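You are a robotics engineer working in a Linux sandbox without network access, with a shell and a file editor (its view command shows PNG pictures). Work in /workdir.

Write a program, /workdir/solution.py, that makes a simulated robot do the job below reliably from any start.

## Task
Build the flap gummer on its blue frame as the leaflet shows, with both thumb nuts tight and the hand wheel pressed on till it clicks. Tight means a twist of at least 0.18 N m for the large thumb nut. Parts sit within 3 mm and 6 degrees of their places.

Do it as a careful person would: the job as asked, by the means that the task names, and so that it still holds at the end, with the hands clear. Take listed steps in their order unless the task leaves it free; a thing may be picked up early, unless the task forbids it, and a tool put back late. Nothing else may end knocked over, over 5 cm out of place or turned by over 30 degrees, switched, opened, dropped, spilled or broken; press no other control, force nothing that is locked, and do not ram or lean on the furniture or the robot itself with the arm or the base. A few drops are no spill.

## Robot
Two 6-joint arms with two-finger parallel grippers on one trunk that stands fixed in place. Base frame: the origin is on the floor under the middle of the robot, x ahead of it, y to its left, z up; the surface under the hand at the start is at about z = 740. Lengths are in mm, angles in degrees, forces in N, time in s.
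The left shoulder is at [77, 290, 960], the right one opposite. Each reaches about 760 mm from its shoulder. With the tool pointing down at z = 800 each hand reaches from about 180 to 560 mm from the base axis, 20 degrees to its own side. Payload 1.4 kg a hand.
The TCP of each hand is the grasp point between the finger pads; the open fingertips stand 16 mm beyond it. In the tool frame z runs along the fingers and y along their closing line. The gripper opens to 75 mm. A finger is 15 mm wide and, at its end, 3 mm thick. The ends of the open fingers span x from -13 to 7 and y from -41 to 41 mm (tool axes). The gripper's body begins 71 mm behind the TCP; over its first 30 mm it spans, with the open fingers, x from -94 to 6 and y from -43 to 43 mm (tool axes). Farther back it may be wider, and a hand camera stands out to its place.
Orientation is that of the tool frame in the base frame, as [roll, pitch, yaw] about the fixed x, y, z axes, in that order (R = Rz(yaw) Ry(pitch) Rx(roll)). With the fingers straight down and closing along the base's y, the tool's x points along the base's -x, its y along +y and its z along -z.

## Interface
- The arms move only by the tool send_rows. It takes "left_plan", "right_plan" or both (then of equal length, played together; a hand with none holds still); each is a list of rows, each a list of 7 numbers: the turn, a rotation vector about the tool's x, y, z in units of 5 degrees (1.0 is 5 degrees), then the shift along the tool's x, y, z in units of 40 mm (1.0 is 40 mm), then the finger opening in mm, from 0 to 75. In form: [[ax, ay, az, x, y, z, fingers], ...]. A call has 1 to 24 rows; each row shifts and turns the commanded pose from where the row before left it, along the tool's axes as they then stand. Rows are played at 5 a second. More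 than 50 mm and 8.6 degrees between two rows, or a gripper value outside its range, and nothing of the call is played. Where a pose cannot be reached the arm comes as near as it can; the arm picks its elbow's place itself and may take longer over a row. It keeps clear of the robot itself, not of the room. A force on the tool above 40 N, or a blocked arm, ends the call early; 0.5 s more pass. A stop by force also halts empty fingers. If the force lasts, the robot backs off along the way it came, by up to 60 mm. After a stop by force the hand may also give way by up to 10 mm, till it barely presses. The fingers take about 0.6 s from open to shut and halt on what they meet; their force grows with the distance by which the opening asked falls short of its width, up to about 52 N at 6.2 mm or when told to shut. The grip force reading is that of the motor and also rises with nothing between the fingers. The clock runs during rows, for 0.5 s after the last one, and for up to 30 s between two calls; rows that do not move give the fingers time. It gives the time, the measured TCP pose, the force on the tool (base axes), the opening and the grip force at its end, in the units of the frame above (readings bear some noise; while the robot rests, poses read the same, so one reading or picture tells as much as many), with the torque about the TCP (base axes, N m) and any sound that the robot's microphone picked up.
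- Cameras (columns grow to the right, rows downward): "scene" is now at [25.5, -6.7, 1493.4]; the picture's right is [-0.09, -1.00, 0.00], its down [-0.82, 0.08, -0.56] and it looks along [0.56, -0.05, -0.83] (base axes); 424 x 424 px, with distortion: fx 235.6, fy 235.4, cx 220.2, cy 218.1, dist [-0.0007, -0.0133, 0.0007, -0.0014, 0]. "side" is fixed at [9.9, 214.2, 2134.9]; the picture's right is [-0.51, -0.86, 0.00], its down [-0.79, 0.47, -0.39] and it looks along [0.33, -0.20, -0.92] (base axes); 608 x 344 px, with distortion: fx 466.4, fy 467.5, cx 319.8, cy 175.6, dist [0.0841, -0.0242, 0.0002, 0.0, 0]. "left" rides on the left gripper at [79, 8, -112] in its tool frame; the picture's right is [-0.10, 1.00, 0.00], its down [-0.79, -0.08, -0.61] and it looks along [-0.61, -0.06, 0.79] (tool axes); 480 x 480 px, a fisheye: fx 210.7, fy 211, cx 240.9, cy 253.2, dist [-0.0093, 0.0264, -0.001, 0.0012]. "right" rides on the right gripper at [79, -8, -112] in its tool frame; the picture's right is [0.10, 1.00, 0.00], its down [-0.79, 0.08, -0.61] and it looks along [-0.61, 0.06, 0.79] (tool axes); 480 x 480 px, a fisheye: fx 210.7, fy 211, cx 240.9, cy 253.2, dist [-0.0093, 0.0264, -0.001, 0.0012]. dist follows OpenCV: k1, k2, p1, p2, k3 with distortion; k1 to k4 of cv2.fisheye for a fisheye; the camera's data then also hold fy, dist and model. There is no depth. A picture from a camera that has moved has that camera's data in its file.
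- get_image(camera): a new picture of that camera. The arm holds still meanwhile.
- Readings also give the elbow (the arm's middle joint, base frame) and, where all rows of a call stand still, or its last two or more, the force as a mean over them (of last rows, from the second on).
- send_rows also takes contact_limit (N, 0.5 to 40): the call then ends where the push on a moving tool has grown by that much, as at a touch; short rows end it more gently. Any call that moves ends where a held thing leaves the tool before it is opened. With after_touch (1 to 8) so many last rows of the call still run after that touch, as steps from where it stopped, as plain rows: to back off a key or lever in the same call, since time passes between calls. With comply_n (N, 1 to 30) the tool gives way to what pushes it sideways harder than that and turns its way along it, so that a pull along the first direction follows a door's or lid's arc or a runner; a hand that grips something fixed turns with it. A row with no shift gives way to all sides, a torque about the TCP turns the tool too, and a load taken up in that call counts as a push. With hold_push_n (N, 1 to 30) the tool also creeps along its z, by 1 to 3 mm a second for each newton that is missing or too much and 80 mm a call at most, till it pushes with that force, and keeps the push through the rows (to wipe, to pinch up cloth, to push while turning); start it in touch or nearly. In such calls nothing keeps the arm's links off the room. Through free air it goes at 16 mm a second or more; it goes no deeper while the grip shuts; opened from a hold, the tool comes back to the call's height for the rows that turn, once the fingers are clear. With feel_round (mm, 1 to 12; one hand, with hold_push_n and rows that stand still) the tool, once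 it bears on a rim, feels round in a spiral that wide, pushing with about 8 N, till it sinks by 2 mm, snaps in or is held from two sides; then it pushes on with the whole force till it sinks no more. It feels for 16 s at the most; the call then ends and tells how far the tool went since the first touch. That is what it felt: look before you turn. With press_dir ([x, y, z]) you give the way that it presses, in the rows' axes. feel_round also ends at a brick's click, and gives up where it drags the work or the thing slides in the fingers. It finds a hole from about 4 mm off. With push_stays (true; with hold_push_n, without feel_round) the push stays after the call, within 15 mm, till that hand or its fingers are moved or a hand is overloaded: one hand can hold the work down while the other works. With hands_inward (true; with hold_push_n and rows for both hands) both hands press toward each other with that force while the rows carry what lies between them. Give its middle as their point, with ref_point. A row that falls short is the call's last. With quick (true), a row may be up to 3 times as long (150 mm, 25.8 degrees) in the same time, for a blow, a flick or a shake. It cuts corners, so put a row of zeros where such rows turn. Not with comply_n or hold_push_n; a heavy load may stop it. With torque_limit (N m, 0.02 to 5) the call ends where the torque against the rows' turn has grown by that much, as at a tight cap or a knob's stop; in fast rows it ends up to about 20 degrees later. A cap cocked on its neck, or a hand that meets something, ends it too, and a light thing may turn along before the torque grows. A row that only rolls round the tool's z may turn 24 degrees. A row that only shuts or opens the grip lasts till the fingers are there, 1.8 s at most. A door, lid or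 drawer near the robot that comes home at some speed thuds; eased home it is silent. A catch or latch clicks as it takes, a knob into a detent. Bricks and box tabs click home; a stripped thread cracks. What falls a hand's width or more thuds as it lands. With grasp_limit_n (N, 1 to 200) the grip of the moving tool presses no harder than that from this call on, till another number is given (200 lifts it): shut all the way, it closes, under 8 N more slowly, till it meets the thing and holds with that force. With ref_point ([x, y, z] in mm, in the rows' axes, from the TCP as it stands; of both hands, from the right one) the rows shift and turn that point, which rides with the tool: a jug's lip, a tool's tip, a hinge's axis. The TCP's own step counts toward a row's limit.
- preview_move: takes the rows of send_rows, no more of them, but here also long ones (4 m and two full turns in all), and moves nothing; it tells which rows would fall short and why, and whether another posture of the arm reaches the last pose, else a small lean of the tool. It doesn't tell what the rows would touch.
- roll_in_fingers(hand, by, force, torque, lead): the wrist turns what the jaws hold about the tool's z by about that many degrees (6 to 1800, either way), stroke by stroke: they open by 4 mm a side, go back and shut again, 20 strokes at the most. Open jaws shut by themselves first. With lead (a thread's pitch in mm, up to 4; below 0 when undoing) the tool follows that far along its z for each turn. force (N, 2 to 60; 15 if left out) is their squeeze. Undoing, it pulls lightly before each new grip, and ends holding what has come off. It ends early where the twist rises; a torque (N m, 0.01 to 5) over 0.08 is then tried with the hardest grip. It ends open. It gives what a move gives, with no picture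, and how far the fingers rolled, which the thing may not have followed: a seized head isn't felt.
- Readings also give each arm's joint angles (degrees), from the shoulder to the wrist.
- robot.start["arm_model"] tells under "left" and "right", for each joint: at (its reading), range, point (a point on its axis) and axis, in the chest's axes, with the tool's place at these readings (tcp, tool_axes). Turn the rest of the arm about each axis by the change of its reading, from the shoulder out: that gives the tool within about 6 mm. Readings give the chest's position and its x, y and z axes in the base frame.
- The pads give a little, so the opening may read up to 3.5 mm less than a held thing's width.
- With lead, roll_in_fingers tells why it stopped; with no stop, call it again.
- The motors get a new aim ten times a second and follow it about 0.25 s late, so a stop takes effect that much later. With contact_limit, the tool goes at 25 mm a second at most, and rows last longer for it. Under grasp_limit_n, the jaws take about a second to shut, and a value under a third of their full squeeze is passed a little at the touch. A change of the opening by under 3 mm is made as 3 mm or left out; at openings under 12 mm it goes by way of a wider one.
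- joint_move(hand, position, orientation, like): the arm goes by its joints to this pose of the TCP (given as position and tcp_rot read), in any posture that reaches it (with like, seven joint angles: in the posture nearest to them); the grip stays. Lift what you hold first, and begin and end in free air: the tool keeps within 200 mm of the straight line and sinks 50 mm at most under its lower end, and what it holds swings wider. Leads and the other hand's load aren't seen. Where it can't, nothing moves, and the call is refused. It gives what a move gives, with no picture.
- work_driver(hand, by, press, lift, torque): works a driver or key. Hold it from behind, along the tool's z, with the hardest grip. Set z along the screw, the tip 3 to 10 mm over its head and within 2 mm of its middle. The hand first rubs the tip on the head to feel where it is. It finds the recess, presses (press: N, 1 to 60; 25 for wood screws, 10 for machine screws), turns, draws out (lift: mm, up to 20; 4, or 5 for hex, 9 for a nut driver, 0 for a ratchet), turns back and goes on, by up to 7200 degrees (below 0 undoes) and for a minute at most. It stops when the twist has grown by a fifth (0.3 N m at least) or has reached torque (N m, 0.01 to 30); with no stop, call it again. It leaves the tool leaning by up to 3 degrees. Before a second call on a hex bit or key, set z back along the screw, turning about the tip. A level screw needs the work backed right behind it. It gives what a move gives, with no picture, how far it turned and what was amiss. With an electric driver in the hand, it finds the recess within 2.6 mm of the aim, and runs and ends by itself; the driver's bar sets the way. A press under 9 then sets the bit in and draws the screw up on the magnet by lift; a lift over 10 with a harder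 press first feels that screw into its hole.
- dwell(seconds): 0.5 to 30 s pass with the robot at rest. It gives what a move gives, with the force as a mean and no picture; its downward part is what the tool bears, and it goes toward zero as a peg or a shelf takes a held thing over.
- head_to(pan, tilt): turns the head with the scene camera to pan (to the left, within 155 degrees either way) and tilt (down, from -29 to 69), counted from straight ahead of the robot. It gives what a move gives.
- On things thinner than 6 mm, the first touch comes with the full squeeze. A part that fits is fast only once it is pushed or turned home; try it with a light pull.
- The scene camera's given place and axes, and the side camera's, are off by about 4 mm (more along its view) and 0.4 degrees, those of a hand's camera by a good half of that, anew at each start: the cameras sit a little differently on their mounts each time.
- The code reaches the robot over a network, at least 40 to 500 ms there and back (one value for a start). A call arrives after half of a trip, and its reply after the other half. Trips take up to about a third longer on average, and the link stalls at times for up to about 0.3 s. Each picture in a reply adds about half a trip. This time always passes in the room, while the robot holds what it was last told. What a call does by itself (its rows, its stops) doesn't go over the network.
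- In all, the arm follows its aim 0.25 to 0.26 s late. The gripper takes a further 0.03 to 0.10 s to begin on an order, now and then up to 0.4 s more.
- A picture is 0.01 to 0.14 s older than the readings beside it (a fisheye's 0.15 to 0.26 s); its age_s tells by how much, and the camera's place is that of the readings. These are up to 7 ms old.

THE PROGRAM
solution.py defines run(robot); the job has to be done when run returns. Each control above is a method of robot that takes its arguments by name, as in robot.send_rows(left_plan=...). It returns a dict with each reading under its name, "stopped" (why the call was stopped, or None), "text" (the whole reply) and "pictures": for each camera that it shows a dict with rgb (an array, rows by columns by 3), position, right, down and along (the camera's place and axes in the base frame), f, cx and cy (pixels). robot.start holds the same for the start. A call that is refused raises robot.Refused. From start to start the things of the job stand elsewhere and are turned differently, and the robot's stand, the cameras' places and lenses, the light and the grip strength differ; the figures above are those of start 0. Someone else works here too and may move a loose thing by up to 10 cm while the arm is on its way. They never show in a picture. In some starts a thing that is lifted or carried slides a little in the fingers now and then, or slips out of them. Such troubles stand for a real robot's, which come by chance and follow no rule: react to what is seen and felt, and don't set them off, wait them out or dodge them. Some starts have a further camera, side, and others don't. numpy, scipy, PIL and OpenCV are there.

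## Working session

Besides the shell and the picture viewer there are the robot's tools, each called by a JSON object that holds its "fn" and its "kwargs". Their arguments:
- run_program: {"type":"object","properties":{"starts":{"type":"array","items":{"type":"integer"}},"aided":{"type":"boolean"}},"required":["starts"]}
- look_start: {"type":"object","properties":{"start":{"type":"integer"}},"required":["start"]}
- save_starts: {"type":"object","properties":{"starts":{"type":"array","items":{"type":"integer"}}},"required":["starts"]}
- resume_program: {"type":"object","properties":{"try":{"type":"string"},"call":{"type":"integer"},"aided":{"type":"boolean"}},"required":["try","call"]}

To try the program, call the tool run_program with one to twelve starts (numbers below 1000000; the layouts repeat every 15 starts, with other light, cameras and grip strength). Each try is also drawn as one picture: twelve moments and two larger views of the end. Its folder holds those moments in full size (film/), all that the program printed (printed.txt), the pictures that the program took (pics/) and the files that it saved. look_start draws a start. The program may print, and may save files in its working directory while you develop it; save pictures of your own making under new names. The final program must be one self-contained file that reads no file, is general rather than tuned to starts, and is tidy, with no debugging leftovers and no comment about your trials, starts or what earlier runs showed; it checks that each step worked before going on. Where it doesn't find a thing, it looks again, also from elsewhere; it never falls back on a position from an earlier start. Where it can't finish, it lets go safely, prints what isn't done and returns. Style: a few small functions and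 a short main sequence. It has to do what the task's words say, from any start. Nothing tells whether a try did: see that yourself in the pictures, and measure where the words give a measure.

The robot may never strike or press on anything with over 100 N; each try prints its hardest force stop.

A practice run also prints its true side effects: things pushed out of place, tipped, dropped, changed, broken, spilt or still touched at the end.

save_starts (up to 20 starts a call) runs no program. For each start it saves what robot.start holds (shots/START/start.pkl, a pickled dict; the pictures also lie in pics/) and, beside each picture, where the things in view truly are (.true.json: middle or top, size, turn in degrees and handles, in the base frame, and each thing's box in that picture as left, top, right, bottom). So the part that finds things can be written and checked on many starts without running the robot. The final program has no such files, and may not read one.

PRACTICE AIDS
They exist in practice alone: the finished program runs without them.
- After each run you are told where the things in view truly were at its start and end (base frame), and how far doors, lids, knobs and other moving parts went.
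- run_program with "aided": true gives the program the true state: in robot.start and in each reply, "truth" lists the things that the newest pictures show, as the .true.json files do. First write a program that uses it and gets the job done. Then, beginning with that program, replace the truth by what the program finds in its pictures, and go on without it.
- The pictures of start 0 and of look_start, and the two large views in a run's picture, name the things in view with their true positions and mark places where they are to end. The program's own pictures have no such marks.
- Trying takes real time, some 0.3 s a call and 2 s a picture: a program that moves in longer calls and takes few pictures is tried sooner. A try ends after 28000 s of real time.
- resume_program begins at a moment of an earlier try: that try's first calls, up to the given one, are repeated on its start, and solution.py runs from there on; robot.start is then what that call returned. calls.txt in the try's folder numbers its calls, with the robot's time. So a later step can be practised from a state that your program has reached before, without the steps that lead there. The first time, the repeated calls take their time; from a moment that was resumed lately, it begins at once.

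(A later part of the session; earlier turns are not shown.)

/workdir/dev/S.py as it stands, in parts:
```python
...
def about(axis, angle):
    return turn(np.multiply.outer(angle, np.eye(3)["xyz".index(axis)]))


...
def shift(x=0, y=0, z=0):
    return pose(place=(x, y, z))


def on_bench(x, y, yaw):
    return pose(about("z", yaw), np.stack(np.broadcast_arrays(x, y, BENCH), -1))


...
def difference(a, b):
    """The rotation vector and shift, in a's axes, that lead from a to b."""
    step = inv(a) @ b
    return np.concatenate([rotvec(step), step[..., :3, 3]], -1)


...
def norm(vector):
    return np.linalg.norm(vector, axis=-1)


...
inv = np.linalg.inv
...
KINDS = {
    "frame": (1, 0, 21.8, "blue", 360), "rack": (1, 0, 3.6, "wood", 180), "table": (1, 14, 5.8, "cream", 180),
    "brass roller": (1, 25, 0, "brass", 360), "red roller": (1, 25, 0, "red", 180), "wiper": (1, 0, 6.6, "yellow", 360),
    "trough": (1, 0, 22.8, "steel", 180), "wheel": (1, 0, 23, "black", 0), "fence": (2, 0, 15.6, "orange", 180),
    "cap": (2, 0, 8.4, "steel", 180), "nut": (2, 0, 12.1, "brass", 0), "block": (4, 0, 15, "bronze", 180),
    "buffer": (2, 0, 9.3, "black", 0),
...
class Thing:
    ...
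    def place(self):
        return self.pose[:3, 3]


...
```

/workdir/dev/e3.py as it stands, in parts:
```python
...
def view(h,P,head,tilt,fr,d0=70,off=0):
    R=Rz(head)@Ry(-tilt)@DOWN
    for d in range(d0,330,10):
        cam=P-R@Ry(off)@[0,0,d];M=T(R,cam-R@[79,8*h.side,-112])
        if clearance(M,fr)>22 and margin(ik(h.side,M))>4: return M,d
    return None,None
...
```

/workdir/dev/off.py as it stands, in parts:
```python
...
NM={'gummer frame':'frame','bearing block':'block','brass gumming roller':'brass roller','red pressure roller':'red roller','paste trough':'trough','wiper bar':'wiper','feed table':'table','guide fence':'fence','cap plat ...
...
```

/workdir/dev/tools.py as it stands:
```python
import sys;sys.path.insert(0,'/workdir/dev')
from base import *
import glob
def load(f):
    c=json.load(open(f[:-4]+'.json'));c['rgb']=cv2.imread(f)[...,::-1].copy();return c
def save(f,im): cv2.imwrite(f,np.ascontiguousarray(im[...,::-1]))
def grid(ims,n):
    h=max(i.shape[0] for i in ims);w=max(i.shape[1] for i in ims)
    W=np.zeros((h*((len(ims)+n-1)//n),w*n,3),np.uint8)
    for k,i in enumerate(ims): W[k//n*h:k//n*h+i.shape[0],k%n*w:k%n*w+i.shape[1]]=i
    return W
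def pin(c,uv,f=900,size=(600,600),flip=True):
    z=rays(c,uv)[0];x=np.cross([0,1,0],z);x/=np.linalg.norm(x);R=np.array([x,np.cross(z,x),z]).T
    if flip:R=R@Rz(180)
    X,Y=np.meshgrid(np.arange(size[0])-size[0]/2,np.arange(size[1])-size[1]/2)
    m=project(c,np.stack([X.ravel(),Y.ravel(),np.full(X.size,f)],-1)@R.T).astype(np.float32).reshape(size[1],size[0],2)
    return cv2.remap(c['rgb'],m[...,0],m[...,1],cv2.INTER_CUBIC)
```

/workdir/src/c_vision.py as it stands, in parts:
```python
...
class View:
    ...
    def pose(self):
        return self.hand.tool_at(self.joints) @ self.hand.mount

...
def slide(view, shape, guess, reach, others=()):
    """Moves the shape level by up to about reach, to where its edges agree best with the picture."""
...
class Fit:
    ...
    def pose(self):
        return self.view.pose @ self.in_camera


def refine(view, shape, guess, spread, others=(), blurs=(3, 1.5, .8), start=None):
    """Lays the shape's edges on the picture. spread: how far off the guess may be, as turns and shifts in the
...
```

```bash
cd /workdir && cat src/c_vision.py src/d_arm.py
```

```text
# ---------------------------------------------------------------- seeing

def tint(rgb):
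    light = rgb.mean(-1) + .2
    red, green, blue = np.moveaxis(rgb, -1, 0)
    return np.stack([(red - blue) / light, (green - (red + blue) / 2) / light, np.log(np.maximum(light, .1) / 1.2)], -1)


def cast(scene, rays):
    """Depth, colour and normal at which rays from the camera meet the scene: (shape, pose in the camera) pairs."""
    normals = np.vstack([shape.normals @ where[:3, :3].T for shape, where in scene]).astype(np.float32)
    offsets = np.concatenate([shape.offsets + shape.normals @ where[:3, :3].T @ where[:3, 3] for shape, where in scene])
    solids = [solid for shape, _ in scene for solid in shape.solids]
    first = np.cumsum([0] + [len(solid.offsets) for solid in solids[:-1]])
    slope = rays.astype(np.float32) @ normals.T + np.float32(1e-9)
    reach, far = (offsets - .03).astype(np.float32) / slope, np.float32(1e9)
    enter = np.where(slope < 0, reach, -far)
    near = np.maximum.reduceat(enter, first, 1)
    near[(near > np.minimum.reduceat(np.where(slope < 0, far, reach), first, 1)) | (near < 0)] = far
    depth, colours = near.min(1), np.array([solid.colour for solid in solids])
    return depth, np.where(depth < far, colours[near.argmin(1)], 0), normals[(enter == depth[:, None]).argmax(1)]


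class View:
    """A picture of a hand's fisheye camera, balanced on the grey gripper so that the bench is about 1, 1, 1."""

    def __init__(self, picture, hand):
        self.hand, self.joints = hand, hand.joints
        self.focal, self.centre = np.float32([(picture["f"], picture["fy"]), (picture["cx"], picture["cy"])])
        self.bend = np.float32([*picture["dist"][::-1], 1])
        self.gripper = Shape(*finger(-1, hand.gap, 1.2), *finger(1, hand.gap, 1.2), *PALM, step=50)
        grey = picture["rgb"][400:450, 215:265].mean((0, 1)) + 1
        self.white = 100 * grey / grey.mean() * [1.025, 1.01, .965]
        self.rgb = (picture["rgb"] / self.white).astype(np.float32)

    @property
    def pose(self):
        return self.hand.tool_at(self.joints) @ self.hand.mount

    def project(self, points):
        """Pixels of points in the camera's axes."""
        off = norm(points[..., :2])[..., None] + 1e-9
        angle = np.arctan2(off, points[..., 2:])
        return points[..., :2] / off * angle * np.polyval(self.bend, angle ** 2) * self.focal + self.centre

    def rays(self, pixels):
        flat = (pixels - self.centre) / self.focal
        angle = off = norm(flat)[..., None] + 1e-9
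        for _ in range(8):
            angle = off / np.polyval(self.bend, angle ** 2)
        return np.concatenate([flat / off * np.sin(angle), np.cos(angle)], -1)

    def inside(self, pixels):
        return ((pixels > 3) & (pixels < len(self.rgb) - 4)).all(-1) & (norm(pixels - self.centre) < 235)

    def hidden(self, pixels):
        """Whether the gripper covers these pixels."""
        mask = np.zeros(self.rgb.shape[:2], np.uint8)
        for solid in self.gripper.solids:
            for face in solid.faces:
                cv2.fillConvexPoly(mask, self.project(carry(inv(self.hand.mount), face)).round().astype(np.int32), 1)
        return cv2.remap(cv2.dilate(mask, np.ones((11, 11))), pixels.astype(np.float32), None, cv2.INTER_NEAREST) > 0

    def sample(self, pixels, smooth=cv2.INTER_LINEAR):
        return cv2.remap(self.rgb, pixels.astype(np.float32), None, smooth)

    def scene(self, shape, where, others):
        """The shape, the gripper and such other things as lie in line with the shape, in the camera's axes."""
        if others is None:
            return [(shape, inv(self.pose) @ where)]
        scene = [(s, inv(self.pose) @ p) for s, p in [(shape, where), *[(o.shape, o.pose) for o in others]]]
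        middles = np.array([carry(p, s.middle)[0] for s, p in scene])
        sizes = np.arcsin(np.minimum([s.radius for s, _ in scene] / norm(middles), 1))
        near = np.arccos(np.clip(unit(middles) @ unit(middles[0]), -1, 1)) < sizes + sizes[0]
        return [*itertools.compress(scene, near), (self.gripper, inv(self.hand.mount))]


class Edges:
    """The edges of a shape that should show in a view, and the steps of colour that are due across them."""

    def __init__(self, view, shape, where, others, most=800):
        scene = view.scene(shape, where, others)
        self.view, self.pose = view, scene[0][1]
        points, tangents, bevels = shape.outline(inv(self.pose)[:3, 3])
        seen = carry(self.pose, points)
        keep = np.flatnonzero(view.inside(view.project(seen)))
        keep = keep[np.linspace(0, len(keep) - 1, min(len(keep), most)).astype(int)]
        keep = keep[cast(scene, unit(seen[keep]))[0] > norm(seen[keep]) - 1 - 4 * bevels[keep]]
        if len(keep) < 8:
            raise Trouble("the thing is out of sight")
        pixels = view.project(seen[keep])
        across = unit(view.project(seen[keep] + .1 * tangents[keep] @ self.pose[:3, :3].T) - pixels) @ [[0, 1], [-1, 0]]
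        gap = (.9 + 95 * bevels[keep] / norm(seen[keep]))[:, None] * across
        (_, a, facing_a), (_, b, facing_b) = (cast(scene, view.rays(pixels + s * gap)) for s in BOTH)
        real = ((a != b) | ((facing_a * facing_b).sum(1) < .8)) & (a + b > 0) & (a != FINGER) & (b != FINGER)
        if real.sum() < 8:
            raise Trouble("the thing is hidden")
        self.points, self.pixels, self.across = points[keep[real]], pixels[real], across[real]
        step = np.nan_to_num(TINTS[b[real]] - TINTS[a[real]])
        hue = norm(step[:, :2])[:, None]
        self.due = np.where(hue > .3, step * [1, 1, 0] / (.4 * hue ** 2 + 1e-6), np.sign(step) * [0, 0, 6.5])
        self.worth = np.where(self.due.any(1), 1, .5)
        sorts = 64 * np.maximum(a, b)[real] + 4 * np.minimum(a, b)[real] + np.abs(tangents[keep[real]]).argmax(1)
        self.rarity = (np.bincount(sorts)[sorts] + 6.0) ** -.6

    def share(self, weights):
        """How much of the edges these weights stand for; each sort of edge has a say, however short it is."""
        return self.rarity @ weights / (self.rarity @ self.worth + .5)

    def contrast(self, before, after):
        agree = np.clip(np.einsum("ijk,ik->ij", tint(after) - tint(before), self.due), 0, 1)
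        step = norm(after - before) / (after + before + .6).mean(-1)
        return np.where(self.worth[:, None] < 1, .5, agree) * step ** 2 / (step ** 2 + .12 ** 2)

    def search(self, reach):
        """Lists the steps in the picture along each edge's normal, with their weights."""
        offsets = np.arange(-reach - 1.5, reach + 1.6, .5)
        lines = self.pixels[:, None] + offsets[:, None] * self.across[:, None]
        along = (self.across @ [[0, 1], [-1, 0]])[:, None]
        colours = sum(self.view.sample(lines + s * along, cv2.INTER_CUBIC) for s in (-.8, 0, .8)) / 3
        steps = norm(colours[:, 2:] - colours[:, :-2])
        a, b, c = steps[:, 1:-3], steps[:, 2:-2], steps[:, 3:-1]
        peak = (b > a) & (b >= c)
        self.offsets = offsets[3:-3] + peak * .25 * (a - c) / np.minimum(a - 2 * b + c, -1e-6)
        self.weights = peak * self.contrast(colours[:, :-6], colours[:, 6:])

    def match(self, moved, blur):
        weights = self.weights * np.exp(-(self.offsets - moved[:, None]) ** 2 / (2 * blur ** 2))
        best = np.arange(len(moved)), weights.argmax(1)
        return self.offsets[best] - moved, weights[best]

    def slopes(self):
        """How far each edge moves in the picture when the shape turns or shifts in its own axes."""
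        seen = carry(self.pose, self.points)
        slope = np.stack([((self.view.project(seen + .01 * axis) - self.pixels) * self.across).sum(1) * 100
                          for axis in self.pose[:3, :3].T], 1)
        return np.hstack([np.radians(np.cross(self.points, slope)), slope])

    def best_slide(self, reach):
        """The pixel of the edges' middle before and after the slide that lays them best on the picture, and a score."""
        stride = 1 + reach // 12
        slides = np.mgrid[-reach:reach + 1:stride, -reach:reach + 1:stride].reshape(2, -1).T
        sides = (self.view.sample((self.pixels + s * (.5 + .7 * stride) * self.across)[:, None] + slides) for s in BOTH)
        scores = self.share(self.contrast(*sides))
        return self.pixels.mean(0) + [(0, 0), slides[scores.argmax()]], scores.max()


def slide(view, shape, guess, reach, others=()):
    """Moves the shape level by up to about reach, to where its edges agree best with the picture."""
    edges = Edges(view, shape, guess, others, 250)
    middle = carry(guess, edges.points.mean(0))[0] - view.pose[:3, 3]
    pixels, score = edges.best_slide(int(reach * view.focal[0] / norm(middle)) + 1)
    old, new = (ray * middle[2] / min(ray[2], -.1) for ray in view.rays(pixels) @ view.pose[:3, :3].T)
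    return shift(*(new - old)[:2]) @ guess, score


class Fit:
    """A shape's pose as seen in a view, the share of its edges that were found, and how certain the pose is."""

    def __init__(self, view, where, share, certainty):
        self.view, self.in_camera, self.share, self.certainty = view, inv(view.pose) @ where, share, certainty

    @property
    def pose(self):
        return self.view.pose @ self.in_camera


def refine(view, shape, guess, spread, others=(), blurs=(3, 1.5, .8), start=None):
    """Lays the shape's edges on the picture. spread: how far off the guess may be, as turns and shifts in the
    shape's axes."""
    where, trust = guess if start is None else start, np.diag(1 / np.square(spread, dtype=float))
    for blur in blurs:
        edges = Edges(view, shape, where, others)
        edges.search(int(2 * blur + 1.5))
        slopes, strayed, change = edges.slopes(), difference(guess, where), np.zeros(6)
        for narrowing in (1, 1, .8, .8, .6, .6, .6):
            errors, weights = edges.match(slopes @ change, blur * narrowing)
            pull = slopes.T * weights * min(4, 400 / len(weights))
            change += np.linalg.solve(pull @ slopes + trust, pull @ errors - trust @ (change + strayed))
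        where = where @ nudge(change)
    return Fit(view, where, edges.share(edges.match(slopes @ change, 1)[1]), pull @ slopes)


# ---------------------------------------------------------------- arms

LOWEST = np.array([-145, -88, -72, -178, -88, -118.0])
HIGHEST = np.array([145, 118, 85, -2, 88, 118.0])
UPPER_ARM, FOREARM, WRIST, TOOL = np.array([(0, 0, 264), (245, 0, 60), (0, 0, -74), (-44, 0, -166.3)])


def forward(side, joints):
    """The tool's pose for the joint angles of the left (side 1) or right (-1) arm."""
    rotation = about("z", joints[0])
    place = np.array([60, 300 * side, 960]) + rotation @ [20, 0, 0]
    for angle, link in zip(joints[1:4], (UPPER_ARM, FOREARM, WRIST)):
        rotation = rotation @ about("y", angle)
        place = place + rotation @ link
    rotation = rotation @ about("x", joints[4]) @ about("z", joints[5])
    return pose(rotation @ DOWN, place + rotation @ TOOL)


def inverse(side, tool):
    """The joint angles for one or many poses of the tool; out of reach, the elbow's goes beyond its range."""
    rotation = tool[..., :3, :3] @ DOWN
    x, y, z = np.moveaxis(tool[..., :3, 3] - rotation @ TOOL - [60, 300 * side, 960], -1, 0)
    swing = np.arctan2(y, x)
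    cos, sin = np.cos(swing)[..., None], np.sin(swing)[..., None]
    ahead, aside = cos * rotation[..., 0, :] + sin * rotation[..., 1, :], cos * rotation[..., 1, :] - sin * rotation[..., 0, :]
    pitch = np.arctan2(ahead[..., 2], rotation[..., 2, 2])
    x, z, upper, fore = np.hypot(x, y) - 20 + 74 * np.sin(pitch), z + 74 * np.cos(pitch), norm(UPPER_ARM), norm(FOREARM)
    bend = np.arccos(np.clip((x * x + z * z - upper ** 2 - fore ** 2) / (2 * upper * fore), -1, 1))
    shoulder = np.arctan2(x, z) - np.arctan2(fore * np.sin(bend), upper + fore * np.cos(bend))
    elbow = bend - np.arctan2(FOREARM[0], FOREARM[2])
    return np.degrees(np.stack([swing, shoulder, elbow, pitch - shoulder - elbow, -np.arcsin(aside[..., 2].clip(-1, 1)),
                                np.arctan2(aside[..., 0], aside[..., 1])], -1))


class Hand:
    """One arm. Its joints stick, so each is aimed past its goal by a lead that is learnt on the way."""

    def __init__(self, robot, name):
        self.robot, self.name, self.side = robot, name, 1 if name == "left" else -1
        self.offsets = np.zeros(6)
        self.sag, self.slack = np.zeros(6), np.array([.5, 1.5, 1, 1.6, 1.1, 1.1])
        self.opening = 75.0
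        self.read(robot.start)
        self.aim = self.joints
        camera = robot.start["pictures"][name]
        axes = turn(rotvec(np.transpose([camera["right"], camera["down"], camera["along"]])))
        self.mount = inv(self.tool) @ pose(axes, camera["position"])

    def read(self, reply):
        name, side = self.name, self.side
        rough = np.delete(reply[name + "_joint angles"], 2) * [-side, 1, 1, 1, side, side] - [0, 0, 90, 90, 90 * side, 0]
        rotation = Rotation.from_euler("xyz", reply[name + "_tcp_rot"], degrees=True).as_matrix()
        self.joints = np.clip(inverse(side, pose(rotation, reply[name + "_position"])), rough - .1, rough + .1)
        self.gap, self.reply = reply[name + "_width"], reply

    def tool_at(self, joints):
        return forward(self.side, joints + self.offsets)

    def joints_for(self, tool):
        return inverse(self.side, tool) - self.offsets

    def margin(self, tool):
        """How far the joints stay from the ends of their ranges at these poses."""
        joints = self.joints_for(tool)
        return np.minimum(joints - LOWEST, HIGHEST - joints).min(-1)

    @property
    def tool(self):
        return self.tool_at(self.joints)

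    def look(self):
        return View(self.robot.get_image(camera=self.name)["pictures"][self.name], self)

    def jump(self, joints):
        """Goes by the joints; afterwards the aim is known for certain."""
        goal = forward(self.side, joints)
        angles = Rotation.from_matrix(goal[:3, :3]).as_euler("xyz", degrees=True)
        self.read(self.robot.joint_move(hand=self.name, position=goal[:3, 3].tolist(), orientation=angles.tolist()))
        self.aim = joints

    def rows(self, aims):
        """The rows that lead the aim through these joint angles."""
        rows = []
        for aim in np.clip(aims, LOWEST, HIGHEST):
            for count in itertools.count(1):
                poses = np.array([forward(self.side, joints) for joints in np.linspace(self.aim, aim, count + 1)])
                steps = difference(poses[:-1], poses[1:])
                if norm(steps[:, :3]).max() < 8.4 and norm(steps[:, 3:]).max() < 48:
                    break
            rows += [[*step.tolist(), float(self.opening)] for step in steps / [5, 5, 5, 40, 40, 40]]
            self.aim = aim
        return rows

    def play(self, aims, **options):
        rows = self.rows(aims)
        for first in range(0, len(rows), 24):
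            self.read(self.robot.send_rows(**{self.name + "_plan": rows[first:first + 24]}, **options))
            if self.reply["stopped"] or "out of reach" in self.reply["text"]:
                reason = self.reply["stopped"] or "out of reach"
                self.jump(self.joints)
                raise Trouble(f"the {self.name} arm was stopped: {reason}")
```

```bash
cd /workdir && cat src/e_finding.py dev/x1.py dev/off.py dev/t_survey.py
```

```text
# ---------------------------------------------------------------- finding things

# How many there are, the height of the shape's origin when it lies ready, the level in the shape at which it is
# sought and its colour there, and the turn after which it looks the same (0: round).
KINDS = {
    "frame": (1, 0, 21.8, "blue", 360), "rack": (1, 0, 3.6, "wood", 180), "table": (1, 14, 5.8, "cream", 180),
    "brass roller": (1, 25, 0, "brass", 360), "red roller": (1, 25, 0, "red", 180), "wiper": (1, 0, 6.6, "yellow", 360),
    "trough": (1, 0, 22.8, "steel", 180), "wheel": (1, 0, 23, "black", 0), "fence": (2, 0, 15.6, "orange", 180),
    "cap": (2, 0, 8.4, "steel", 180), "nut": (2, 0, 12.1, "brass", 0), "block": (4, 0, 15, "bronze", 180),
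    "buffer": (2, 0, 9.3, "black", 0),
}
LYING = np.array([.5, .5, 10, 10, 10, 2])
CELL = 2.0


class Thing:
    def __init__(self, kind, where):
        self.kind, self.shape, self.pose = kind, SHAPES[kind], where

    @property
    def place(self):
        return self.pose[:3, 3]


class TopView:
    """A view laid flat on the bench, as if seen from straight above."""

    def __init__(self, view, size=460):
        self.view, self.eye, self.size = view, view.pose[:3, 3], size
        ahead = view.pose[:3, :3] @ [0, -.35, .94]
        middle = self.eye[:2] + 200 * ahead[:2]
        steps = (np.arange(size) - size / 2) * CELL
        self.grid = np.stack(np.meshgrid(middle[0] + steps, middle[1] + steps, [BENCH]), -1)[:, :, 0].astype(np.float32)
        pixels = view.project(carry(inv(view.pose).astype(np.float32), self.grid))
        rgb, self.seen = view.sample(pixels), view.inside(pixels) & ~view.hidden(pixels)
        around = cv2.medianBlur((rgb.mean(-1) * 100).clip(0, 255).astype(np.uint8), 81).astype(np.float32) / 100
        self.tint = tint(rgb / around.clip(.6, 1.5)[..., None])
        slope = ((cv2.Sobel(rgb, -1, 1, 0) + 1j * cv2.Sobel(rgb, -1, 0, 1)) ** 2).sum(-1) / (rgb.mean(-1) + .3) ** 2
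        slope *= self.seen / (np.abs(slope) + 1)
        self.slope = cv2.GaussianBlur(slope.real, (0, 0), .8) + 1j * cv2.GaussianBlur(slope.imag, (0, 0), .8)
        self.seen &= norm(self.grid - self.eye) < 560
        self.plain = self.seen & (np.abs(self.slope) < .08) & (np.abs(tint(rgb)) < [.2, .08, .55]).all(-1)
        self.busy = self.seen & (cv2.blur(np.abs(self.slope), (25, 25)) > .03) & (cv2.blur(np.float32(self.plain), (80, 80)) > .12)

    def candidates(self, kind, most):
        """Likely poses of a kind of thing, with scores for its colour and outline."""
        _, rest, level, colour, symmetry = KINDS[kind]
        shape, wanted = SHAPES[kind], np.array(COLOURS[colour], np.float32)
        scale = (self.eye[2] - BENCH) / (self.eye[2] - BENCH - rest - level)
        off = ((self.tint - wanted) / np.float32([.15 + .3 * abs(wanted[0]), .2, .6]))[..., np.isfinite(wanted)]
        alike = self.seen * np.exp(-(off ** 2).sum(-1) / 2)
        level_points = np.abs(shape.points[:, 2] - level) < (16 if kind == "block" else .5)
        rim = np.flatnonzero(level_points & (np.abs(shape.tangents[:, 2]) < .1))
        rim = rim[np.linspace(0, len(rim) - 1, 40).astype(int)]
        body = np.vstack([solid.corners for solid in shape.solids if solid.colour == list(COLOURS).index(colour)])
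        area = body.min(0) + np.ptp(body, axis=0) * np.mgrid[.2:.8:4j, .2:.8:3j, 0:1].reshape(3, -1).T
        possible = self.busy & (cv2.dilate(alike, np.ones((int(shape.radius / 6) + 1,) * 2)) > .5)
        spots = np.flatnonzero(possible)[::1 + int(shape.radius / 35)].astype(np.int32)
        yaws = np.arange(0, symmetry or 1, 30 if kind in ("frame", "block") else 400 / shape.radius)
        scores = np.zeros((len(yaws), len(spots)))
        for score, rotation in zip(scores, about("z", yaws)):
            on_rim, on_area = (np.int32(np.round(points @ rotation.T * scale / CELL) @ [1, self.size, 0])[:, None] + spots
                               for points in (shape.points[rim], area))
            due = -np.conj(shape.tangents[rim] @ rotation.T @ [1, 1j, 0]).astype(np.complex64) ** 2
            outline = (due @ self.slope.take(on_rim, mode="clip")).real / len(rim)
            score += (outline + (colour != "steel") * .3) * alike.take(on_area, mode="clip").mean(0)
        places = self.eye + (self.grid.reshape(-1, 3)[spots] - self.eye) / scale - level * UP
        best, found = scores.max(0), []
        while len(found) < most and (best > .17).any():
            i = best.argmax()
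            found.append((pose(about("z", yaws[scores[:, i].argmax()]), places[i]), best[i]))
            best = best * (norm(places - places[i]) > max(25, shape.radius / 2))
        return found


def examine(view, kind, guess, reach=8, others=(), spread=LYING):
    """The best fit of a thing near a guess whose turn is uncertain."""
    shape, symmetry = SHAPES[kind], KINDS[kind][4]
    yaws = np.arange(0, symmetry or 1, 15 if kind in ("frame", "block") else 180)
    try:
        slid = sorted((slide(view, shape, guess @ pose(rotation), reach, others) for rotation in about("z", yaws)),
                      key=lambda item: -item[1])
        blurs = (4, 3, 1.5, .8) if shape.radius > 60 else (2, 1.2, .8)
        return max((refine(view, shape, where, spread, others, blurs) for where, _ in slid[:2]), key=lambda fit: fit.share)
    except Trouble:
        return Fit(view, guess, 0, None)


def sightings(tops, kinds, others=(), spread=LYING):
    """Things of these kinds in the top views, each as its support, its kind and its fits; the likeliest come first."""
    found = []
    for kind in kinds:
        count, symmetry = KINDS[kind][0], KINDS[kind][4]
        fits = [(score, examine(top.view, kind, guess, 30 if kind == "frame" else 7, others, spread))
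                for top in tops for guess, score in top.candidates(kind, count + 1)]
        fits = sorted([(score * fit.share ** 2, fit) for score, fit in fits if fit.share > .2], key=lambda item: -item[0])
        while fits:
            off = np.array([difference(fits[0][1].pose, fit.pose) for _, fit in fits])
            same = norm(off[:, 3:5]) < 25 + SHAPES[kind].radius / 4
            askew = np.abs((off[:, 2] + symmetry / 2) % symmetry - symmetry / 2) > 12 if symmetry else False
            agreeing = list(itertools.compress(fits, same & ~np.array(askew)))
            found.append((sum(score for score, _ in agreeing[:3]), kind, [fit for _, fit in agreeing]))
            fits = list(itertools.compress(fits, ~same))
    return sorted(found, key=lambda item: -item[0])


def levelled(kind, where):
    """The pose of a thing that lies ready on the bench, nearest to a measured one."""
    return on_bench(*where[:2, 3], np.degrees(np.arctan2(where[1, 0], where[0, 0]))) @ shift(z=KINDS[kind][1])


def align_camera(hand, views):
    """Corrects the camera's place on the gripper by how the fingers show in its pictures."""
    fingers = Shape(*finger(-1, hand.gap, colour="black")[:2], *finger(1, hand.gap, colour="black")[:2])
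    fits = [refine(view, fingers, hand.tool_at(view.joints), [.2, .2, .2, 3, 3, 3], None, (4, 3, 2, 1, .8)) for view in views]
    best = sorted(fits, key=lambda fit: -fit.share)[:5]
    hand.mount = shift(*-np.median([(hand.mount @ fit.in_camera)[:3, 3] for fit in best], 0)) @ hand.mount


def calibrate(hands, seen):
    """Finds the joints' zero errors, and the things' poses, with which all the fits of each thing agree."""
    things = [thing for thing, _ in seen]
    index, fits = zip(*[(i, fit) for i, (_, fits) in enumerate(seen) for fit in fits])
    views = list({id(fit.view): fit.view for fit in fits}.values())
    start, in_camera = np.array([thing.pose for thing in things]), np.array([fit.in_camera for fit in fits])
    for where, i, fit in zip(in_camera, index, fits):
        symmetry = KINDS[things[i].kind][4] or 1
        where[:] = where @ pose(about("z", symmetry * np.round(difference(fit.pose, start[i])[2] / symmetry)))
    floor = np.diag(np.square([.4, .4, .4, 1.5, 1.5, 1.5]))
    weights = np.array([np.linalg.cholesky(inv(inv(fit.certainty / 4 + 1e-4 * np.eye(6)) + floor)).T for fit in fits])
    weights[[KINDS[things[i].kind][4] == 0 for i in index], :, 2] = 0

    def errors(values):
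        for hand, offsets in zip(hands, values[:12].reshape(2, 6)):
            hand.offsets = offsets
        moves = values[12:].reshape(-1, 3)
        poses = start @ pose(about("z", moves[:, 2]), moves * [1, 1, 0])
        for thing, where in zip(things, poses):
            thing.pose = where
        cameras = {id(view): view.pose for view in views}
        off = difference(np.array([cameras[id(fit.view)] for fit in fits]) @ in_camera, poses[list(index)])
        return np.r_[np.einsum("ijk,ik->ij", weights, off).ravel(), values[:12] / np.tile([.7, 1, 1, 2, 2, 2], 2), values[12:] / 50]

    values = np.r_[hands[0].offsets, hands[1].offsets, np.zeros(3 * len(things))]
    errors(least_squares(errors, values, loss="soft_l1", x_scale="jac", max_nfev=15).x)


def overlap(a, b):
    """Whether the middle of one thing lies within the outline of the other, or nearly."""
    return any((np.abs(carry(inv(p.pose), q.place)[0] - p.shape.middle)[:2] < (p.shape.high - p.shape.middle)[:2] + 12).all()
               for p, q in ((a, b), (b, a)))


def add_things(things, found):
    """Adds the likeliest of the found things till none of a kind is missing; gives them with their fits."""
    added = []
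    for _, kind, fits in found:
        new = Thing(kind, levelled(kind, fits[0].pose))
        rivals = [thing for thing in things if {thing.kind, kind} not in ({"rack", "brass roller"}, {"rack", "red roller"})]
        if sum(thing.kind == kind for thing in things) < KINDS[kind][0] and not any(overlap(new, thing) for thing in rivals):
            things.append(new)
            added.append((new, fits))
    return added

import pickle
SURVEY=[(-55,330,10,-30),(-45,470,40,20),(-25,400,20,-60),(-20,480,40,-10),(-10,330,5,50),(10,480,35,45),(15,330,10,0),(40,470,35,-10),(50,330,10,30),(75,440,30,0),(90,300,5,-20)]
def park(h): h.jump(np.array([60*h.side,-25,15,-10,0,0.]))
def survey_pose(h,az,r,tilt,head):
    a=np.radians(az*h.side);return pose(about('z',(az+head)*h.side)@about('y',-tilt)@DOWN,[60+r*np.cos(a),300*h.side+r*np.sin(a),925])
def run(robot):
    np.set_printoptions(precision=2,suppress=True,linewidth=200)
    H=[Hand(robot,n) for n in('left','right')];log=[];fr=[]
    for h in H:park(h)
    rng=np.random.default_rng(1)
    for h in H:
        for s in SURVEY:
            G=survey_pose(h,*s);q=h.joints_for(G)
            if h.margin(G)<0: print('no',s);continue
            h.play([q,q,q]);r=robot.get_image(camera=h.name)
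            log.append(dict(hand=h.name,pic=r['pictures'][h.name],q=h.joints,truth=r['truth'],gap=h.gap,mount=h.mount))
        for r,z,t in((400,900,0),(560,900,30)) if h.side<0 else ((330,900,0),(590,900,45)):
            G=pose(about('y',-t)@DOWN,[60+r,300*h.side+h.side*(120 if r>500 else 0),z]) if r<500 else survey_pose(h,20,r,t,0)
            q0=h.joints_for(G);h.play([q0]*3);sl=np.array([.5,1.5,1,1.6,1.1,1.1])
            for k in range(14):
                s=rng.choice([-1,1],6)*np.where(np.abs(h.joints-q0)>1,0,1)-np.sign(h.joints-q0)*(np.abs(h.joints-q0)>1)
                aim=h.joints+s*(sl*rng.uniform(.7,1.3)+rng.choice([.2,.5,1.5]));q=h.joints;hold=int(rng.choice([1,3,5]))
                h.play([aim]*hold);q1=h.joints;h.play([q1] if k%2 else [aim]*3);fr.append((h.side,r,hold,k%2,q,aim,q1,h.joints))
        park(h)
    pickle.dump((log,fr,robot.start['truth']),open('log.pkl','wb'))
from S import *
import pickle,time,glob
from tools import save,grid
np.set_printoptions(precision=2,suppress=True,linewidth=200)
NM={'gummer frame':'frame','bearing block':'block','brass gumming roller':'brass roller','red pressure roller':'red roller','paste trough':'trough','wiper bar':'wiper','feed table':'table','guide fence':'fence','cap plate':'cap','rubber buffer':'buffer','large thumb nut':'nut','hand wheel':'wheel'}
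def fake(name,mount):
    h=Hand.__new__(Hand);h.name=name;h.side=1 if name=='left' else -1;h.offsets=np.zeros(6);h.mount=mount;return h
def load(s):
    log,_,tr=pickle.load(open(f'/workdir/runs/007_start{s}/log.pkl','rb'));H={};V=[];th={}
    for e in log:
        h=H.setdefault(e['hand'],fake(e['hand'],e['mount']));h.joints,h.gap=e['q'],e['gap'];V.append(View(e['pic'],h));V[-1].raw=e['pic']['rgb']
        for t in e['truth']: th[(t['name'],round(t['centre'][0]/9),round(t['centre'][1]/9))]=t
    return H,V,[(NM.get(t['name'],t['name']),np.array(t['centre']),t['yaw']) for t in th.values()]
def overlay(view,items,zoom=1,crop=False,size=500):
    im=(255*np.clip(view.rgb*view.white/255,0,1)**.7).astype(np.uint8);E=[]
    for shape,where,others in items:
        try: e=Edges(view,shape,where,others,1500)
        except Trouble: continue
        e.search(3);E.append((e.pixels,e.match(np.zeros(len(e.pixels)),1)[1]))
    lo=np.zeros(2,int)
    if crop and E:
        uv=np.vstack([e[0] for e in E]);lo=np.maximum(uv.min(0)-15,0).astype(int);hi=np.minimum(uv.max(0)+15,479).astype(int);im=im[lo[1]:hi[1],lo[0]:hi[0]];zoom=size/max(hi-lo)
    im=cv2.resize(im,None,fx=zoom,fy=zoom,interpolation=cv2.INTER_CUBIC)
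    for uv,w in E:
        for p,k in zip((uv-lo+.5)*zoom-.5,w): cv2.circle(im,(int(p[0]*8),int(p[1]*8)),5,(0,255,0) if k>.2 else (255,0,255),-1,cv2.LINE_AA,3)
    return im[::-1,::-1]
from off import *
import sys
for s in map(int,sys.argv[1:]):
    H,V,th=load(s);V=V[:22];hs=list(H.values());t0=time.time()
    for h in hs: align_camera(h,[v for v in V if v.hand is h][:8])
    things=[];f=sightings([TopView(v) for v in V],['frame'],spread=np.array([5,5,10,20,20,20]));seen=add_things(things,f);sh=[round(x.share,2) for x in seen[0][1]]
    seen=[(t,[x for x in fs if x.share>.75*fs[0].share]) for t,fs in seen]
    calibrate(hs,seen);o1=np.r_[hs[0].offsets,hs[1].offsets];t1=time.time()
    f=sightings([TopView(v) for v in V],[k for k in KINDS if k!='frame'],things[:1],np.array([1.5,1.5,10,10,10,5]));t2=time.time()
    seen+=add_things(things,f);calibrate(hs,seen)
    print('start',s,np.array(sh),np.round([t1-t0,t2-t1,time.time()-t2]),np.r_[hs[0].offsets,hs[1].offsets].round(1),'d',np.abs(np.r_[hs[0].offsets,hs[1].offsets]-o1).max().round(1))
    o=[];E=[]
    for t,fs in seen:
        m=carry(t.pose,t.shape.middle)[0];d=[(norm((x[1]-m)[:2]),x[0],(x[1]-m)[:2]) for x in th];d=min(d,key=lambda a:a[0]);sup=[x[0] for x in f if x[2] is fs]
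        nxt=[x[0] for x in f if x[1]==t.kind and not any(x[2] is y[1] for y in seen)][:1]
        if d[1]==t.kind and d[0]<30: E.append(d[2])
        elif t.kind not in('nut','wheel','rack'): print('   BAD',t.kind,m.round(),d[:2],sup)
        if sup and (sup[0]<.25 or (nxt and nxt[0]>.5*sup[0])): o.append(f'{t.kind} {len(fs)} {sup[0]:.2f}/{(nxt or [0])[0]:.2f}')
    print('   n',len(things),'err mean',np.mean(E,0),'max',np.abs(E-np.mean(E,0)).max(0),'; '.join(o))
    pickle.dump(([(t.kind,t.pose) for t in things],[(h.offsets,h.mount) for h in hs]),open(f'/workdir/data/world{s}.pkl','wb'))
```

View /workdir/start0/pics/000_scene.png

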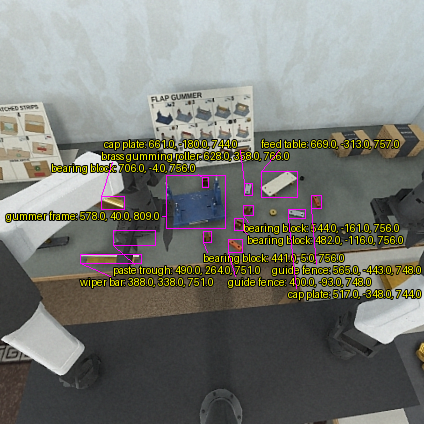

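```bash
cd /workdir && ls v | tail -30; ls dev; cat dev/tools.py; nproc; free -g; ./py -c "
import json
d=json.load(open('shots/0/pics/000_scene.true.json'))
for t in (d if isinstance(d,list) else d.get('things',d)): print(t)
"
```

```text
a.png
b.png
sides0.png
sides1.png
sides2.png
S.py
__pycache__
arm.py
base.py
e1.py
e2.py
e3.py
e4.py
m_frame.py
m_frame2.py
m_grip.py
m_grip2.py
m_kin.py
m_long.py
m_long2.py
m_scene.py
m_scene2.py
m_scene3.py
mk.sh
mtools.py
off.py
t_survey.py
tools.py
vis.py
vis0.py
x1.py
import sys;sys.path.insert(0,'/workdir/dev')
from base import *
import glob
def load(f):
    c=json.load(open(f[:-4]+'.json'));c['rgb']=cv2.imread(f)[...,::-1].copy();return c
def save(f,im): cv2.imwrite(f,np.ascontiguousarray(im[...,::-1]))
def grid(ims,n):
    h=max(i.shape[0] for i in ims);w=max(i.shape[1] for i in ims)
    W=np.zeros((h*((len(ims)+n-1)//n),w*n,3),np.uint8)
    for k,i in enumerate(ims): W[k//n*h:k//n*h+i.shape[0],k%n*w:k%n*w+i.shape[1]]=i
    return W
def pin(c,uv,f=900,size=(600,600),flip=True):
    z=rays(c,uv)[0];x=np.cross([0,1,0],z);x/=np.linalg.norm(x);R=np.array([x,np.cross(z,x),z]).T
    if flip:R=R@Rz(180)
    X,Y=np.meshgrid(np.arange(size[0])-size[0]/2,np.arange(size[1])-size[1]/2)
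    m=project(c,np.stack([X.ravel(),Y.ravel(),np.full(X.size,f)],-1)@R.T).astype(np.float32).reshape(size[1],size[0],2)
    return cv2.remap(c['rgb'],m[...,0],m[...,1],cv2.INTER_CUBIC)
2
               total        used        free      shared  buff/cache   available
Mem:               3           0           3           0           0           3
Swap:              0           0           0
{'name': 'gummer frame', 'centre': [578.0, 40.0, 809.0], 'size': [210.0, 141.0, 139.0], 'yaw': -84.0, 'tilt': 0, 'foot_top_z': [740.0, 879.0], 'box': [166, 175, 225, 228]}
{'name': 'bearing block', 'centre': [441.0, 5.0, 756.0], 'size': [21.0, 27.0, 32.0], 'yaw': 10.0, 'tilt': 0, 'foot_top_z': [740.0, 772.0], 'box': [203, 231, 211, 242]}
{'name': 'bearing block', 'centre': [706.0, -4.0, 756.0], 'size': [21.0, 27.0, 32.0], 'yaw': -88.0, 'tilt': 0, 'foot_top_z': [740.0, 772.0], 'box': [202, 177, 208, 187]}
{'name': 'bearing block', 'centre': [544.0, -161.0, 756.0], 'size': [21.0, 27.0, 32.0], 'yaw': 144.0, 'tilt': 0, 'foot_top_z': [740.0, 772.0], 'box': [243, 205, 253, 215]}
{'name': 'bearing block', 'centre': [482.0, -116.0, 756.0], 'size': [21.0, 27.0, 32.0], 'yaw': -122.0, 'tilt': 0, 'foot_top_z': [740.0, 772.0], 'box': [234, 218, 243, 230]}
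{'name': 'brass gumming roller', 'centre': [628.0, 358.0, 766.0], 'size': [34.0, 34.0, 222.0], 'yaw': 152.0, 'tilt': 90, 'foot_top_z': [747.0, 785.0], 'box': [101, 196, 124, 209]}
{'name': 'red pressure roller', 'centre': [702.0, 328.0, 766.0], 'size': [28.0, 28.0, 206.0], 'yaw': 152.0, 'tilt': 90, 'foot_top_z': [750.0, 782.0]}
{'name': 'paste trough', 'centre': [490.0, 264.0, 751.0], 'size': [152.0, 50.0, 23.0], 'yaw': 107.0, 'tilt': 0, 'foot_top_z': [740.0, 763.0], 'box': [113, 230, 155, 245]}
{'name': 'wiper bar', 'centre': [388.0, 338.0, 751.0], 'size': [200.0, 24.0, 22.0], 'yaw': -96.0, 'tilt': 0, 'foot_top_z': [740.0, 762.0], 'box': [80, 254, 141, 263]}
{'name': 'feed table', 'centre': [669.0, -313.0, 757.0], 'size': [160.0, 56.0, 6.0], 'yaw': -58.0, 'tilt': 0, 'foot_top_z': [754.0, 760.0], 'box': [261, 171, 297, 197]}
{'name': 'guide fence', 'centre': [400.0, -93.0, 748.0], 'size': [14.0, 52.0, 16.0], 'yaw': 135.0, 'tilt': 0, 'foot_top_z': [740.0, 756.0], 'box': [228, 239, 242, 252]}
{'name': 'cap plate', 'centre': [661.0, -180.0, 744.0], 'size': [22.0, 58.0, 9.0], 'yaw': 72.0, 'tilt': 0, 'foot_top_z': [740.0, 749.0], 'box': [244, 183, 252, 195]}
{'name': 'rubber buffer', 'centre': [468.0, -199.0, 745.0], 'size': [18.0, 18.0, 10.0], 'yaw': -131.0, 'tilt': 0, 'foot_top_z': [740.0, 750.0]}
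{'name': 'guide fence', 'centre': [565.0, -443.0, 748.0], 'size': [14.0, 52.0, 16.0], 'yaw': -89.0, 'tilt': 0, 'foot_top_z': [740.0, 756.0], 'box': [311, 195, 321, 208]}
{'name': 'cap plate', 'centre': [517.0, -348.0, 744.0], 'size': [22.0, 58.0, 9.0], 'yaw': -21.0, 'tilt': 0, 'foot_top_z': [740.0, 749.0], 'box': [288, 209, 305, 218]}
{'name': 'rubber buffer', 'centre': [697.0, -424.0, 745.0], 'size': [18.0, 18.0, 10.0], 'yaw': 19.0, 'tilt': 0, 'foot_top_z': [740.0, 750.0]}
```

```bash
cd /workdir && cat > dev/lay.py <<'E'
from off import *
import json
def truth(s):
    T={}
    for f in glob.glob(f'/workdir/shots/{s%15}/pics/*.true.json'):
        d=json.load(open(f))
        for t in (d if isinstance(d,list) else d.get('things',d)): T[(t['name'],*np.round(t['centre']))]=t
    return list(T.values())
if __name__=='__main__':
  for s in range(15):
    T=truth(s);f=[t for t in T if t['name']=='gummer frame'][0];c=np.array(f['centre'])
    print(s,c[:2],f['yaw'],'dL %.0f dR %.0f'%(norm(c[:2]-[60,300]),norm(c[:2]-[60,-300])),len(T),sorted({t['name'] for t in T}-set(NM)))
E
./py dev/lay.py; cat dev/mk.sh; sed -n 1,30p runs/007_start15/calls.txt | cut -c1-200; ls runs/007_start15
```

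```text
0 [578.  40.] -84.0 dL 580 dR 620 16 []
1 [585. -46.] 86.0 dL 629 dR 583 16 []
2 [ 538. -224.] 160.0 dL 709 dR 484 16 []
3 [546.  -4.] 13.0 dL 573 dR 569 16 []
4 [ 538. -131.] -70.0 dL 644 dR 507 16 []
5 [567. -58.] -176.0 dL 621 dR 562 16 []
6 [548. -88.] -89.0 dL 623 dR 532 16 []
7 [ 603. -186.] -6.0 dL 729 dR 555 16 []
8 [459. -14.] -86.0 dL 508 dR 491 16 []
9 [423. 399.] -45.0 dL 376 dR 788 16 []
10 [553.  26.] 83.0 dL 564 dR 591 16 []
11 [ 544. -111.] 2.0 dL 635 dR 520 16 []
12 [592.  -6.] 109.0 dL 614 dR 608 16 []
13 [547.  -9.] 31.0 dL 577 dR 567 16 []
14 [ 494. -136.] -82.0 dL 615 dR 464 16 []
#!/bin/bash
# usage: dev/mk.sh [extra files]  -> solution.py = src/*.py + extra
cd /workdir; cat src/[a-y]_*.py "$@" > solution.py; cat src/[a-y]_*.py > dev/S.py; python3 -m py_compile solution.py
1 1.9 s joint_move
2 3.3 s joint_move
3 8.2 s send_rows
4 8.6 s get_image
5 11.8 s send_rows
6 12.2 s get_image
7 15.4 s send_rows
8 15.8 s get_image
9 18.8 s send_rows
10 19.2 s get_image
11 22.6 s send_rows
12 23.0 s get_image
13 25.5 s send_rows
14 25.8 s get_image
15 28.7 s send_rows
16 29.0 s get_image
17 31.7 s send_rows
18 32.0 s get_image
19 34.9 s send_rows
20 35.3 s get_image
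21 37.7 s send_rows
22 38.1 s get_image
23 40.3 s send_rows
24 40.7 s get_image
25 44.3 s send_rows
26 45.4 s send_rows
27 46.9 s send_rows
28 48.0 s send_rows
29 49.1 s send_rows
30 50.3 s send_rows
calls.txt
film
film.png
log.pkl
pics
printed.txt
solution.py
```

```bash
cd /workdir && cat > dev/t_truecal.py <<'E'
# reference calibration: things pinned at their true places
from off import *
import sys
def truepose(kind,c,yaw):
    return on_bench(c[0],c[1],yaw)@shift(z=KINDS[kind][1])
for s in map(int,sys.argv[1:]):
    H,V,th=load(s);V=V[:22];hs=list(H.values())
    things,cal=pickle.load(open(f'/workdir/data/world{s}.pkl','rb'))
    for h,(o,m) in zip(hs,cal): h.offsets,h.mount=o,m
    things=[Thing(k,p) for k,p in things];F=[]
    for t in things:
        if t.kind not in('frame','block','fence','table','cap','buffer'): continue
        d=min([(norm((x[1]-t.place)[:2]),x) for x in th if x[0]==t.kind],key=lambda a:a[0],default=(99,))
        if d[0]>45: continue
        for v in V:
            if norm(v.pose[:3,3]-t.place)>420: continue
            try:
                w,_=slide(v,t.shape,t.pose,10,[] if t.kind=='frame' else things[:1]);f=refine(v,t.shape,w,[2,2,3,8,8,8],[] if t.kind=='frame' else things[:1],(4,3,1.5,.8))
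            except Trouble: continue
            if f.share>.5: F.append((f,d[1][1][:2]-(t.pose[:3,:3]@[0,.85,0])[:2]*(t.kind=='frame'),t))
    def res(x):
        for h,o in zip(hs,x.reshape(2,6)): h.offsets=o
        r=[]
        for f,c,t in F:
            p=f.pose;T=pose(t.pose[:3,:3],[*c,t.place[2]]);T=T@pose(about('z',difference(T,p)[2]))
            W=np.linalg.cholesky(inv(inv(f.certainty/4+1e-4*np.eye(6))+np.diag(np.square([.4,.4,.4,1.5,1.5,1.5])))).T
            r.append(W@difference(p,T))
        return np.r_[np.concatenate(r),x/2]
    o0=np.r_[hs[0].offsets,hs[1].offsets];r=least_squares(res,o0,loss='soft_l1');res(r.x)
    print(s,[sum(f.view.hand is h for f,_,_ in F) for h in hs],r.x.round(1),'was off',(o0-r.x).round(1),'rms',np.std(r.fun).round(2))
    pickle.dump([(h.offsets,h.mount) for h in hs],open(f'/workdir/data/truecal{s}.pkl','wb'))
E
dev/mk.sh; time ./py dev/t_truecal.py 15 16 17 19 20 22 24 26 27 29
```

```text
15 [15, 41] [-0.1  0.6 -1.2  1.7 -0.  -2.6 -0.7 -0.3  0.   0.5  1.7 -2.4] was off [ 0.2 -1.1  1.3 -0.2  0.1  0.   0.5 -0.3  0.3 -0.   0.2  0.2] rms 0.86
16 [12, 48] [ 0.3 -0.5  0.4  0.8 -0.  -1.1  0.4 -0.  -0.5  0.7 -0.8  0.3] was off [ 0.  -0.4  0.3  0.4  0.1  0.2  0.4 -0.3  0.5 -0.1 -0.   0.1] rms 0.86
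17 [14, 50] [-0.3 -1.2  1.5  0.2  1.9  2.1 -0.2  3.5 -4.6  5.9  1.1  0.5] was off [-1.5  0.8 -1.2  1.4 -0.5 -0.2 -1.2 -4.1  5.6 -1.5 -0.3  0.1] rms 3.14
19 [13, 49] [-0.5  0.3 -1.   1.   1.6 -2.7  0.3  2.2 -3.1  4.1 -1.  -1. ] was off [-1.4 -0.8  0.7  0.2  0.3  0.3 -0.9 -2.4  3.6 -0.8 -0.2 -0. ] rms 2.31
20 [16, 40] [-0.6 -0.7  0.7 -0.9  0.2 -1.3  0.3  0.3 -0.9  1.6 -0.9 -0.5] was off [-0.6  0.4 -1.1  0.7 -0.1 -0.  -0.7 -1.   1.3 -0.1 -0.2 -0.2] rms 1.12
22 [3, 37] [-1.  -0.9 -0.2 -2.6 -0.7  0.5  0.6  0.7 -1.2  2.4 -0.5  2.3] was off [-1.6 -0.6  0.9 -2.6 -0.   0.6 -3.5 -1.6  2.2 -0.9 -0.   0.6] rms 1.43
24 [37, 7] [ 0.2  0.4 -1.   1.3 -0.5  2.5 -2.1  0.6 -0.1  2.2  3.   0.5] was off [-1.7 -1.1  1.7 -0.5  0.1  0.2  0.6 -1.7  2.3 -0.1 -0.9 -0.6] rms 1.02
26 [14, 40] [-0.3  0.3 -0.5  1.2  1.5  0.5 -0.6  1.4 -2.1  3.   1.8 -0.2] was off [-0.7 -1.   0.9  0.7  0.3  0.6  0.2 -1.4  1.9 -0.   0.2  0.2] rms 1.68
27 [30, 39] [-0.4 -1.1  1.1 -1.4  0.3  2.9  0.5 -1.2  1.  -1.  -1.  -0.6] was off [-0.5  0.4 -0.8  0.5 -0.  -0.1 -0.3 -0.1  0.2 -0.   0.  -0. ] rms 0.83
29 [7, 34] [ 0.5 -0.6  1.1  0.4 -0.9 -1.7  0.7  2.9 -4.1  5.1 -1.1 -2.6] was off [-0.9 -1.5  1.5 -0.6 -0.2  0.7 -1.3 -2.9  4.1 -0.8  0.5  0.8] rms 2.23
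real	0m24.332s
user	0m24.150s
sys	0m0.156s
```

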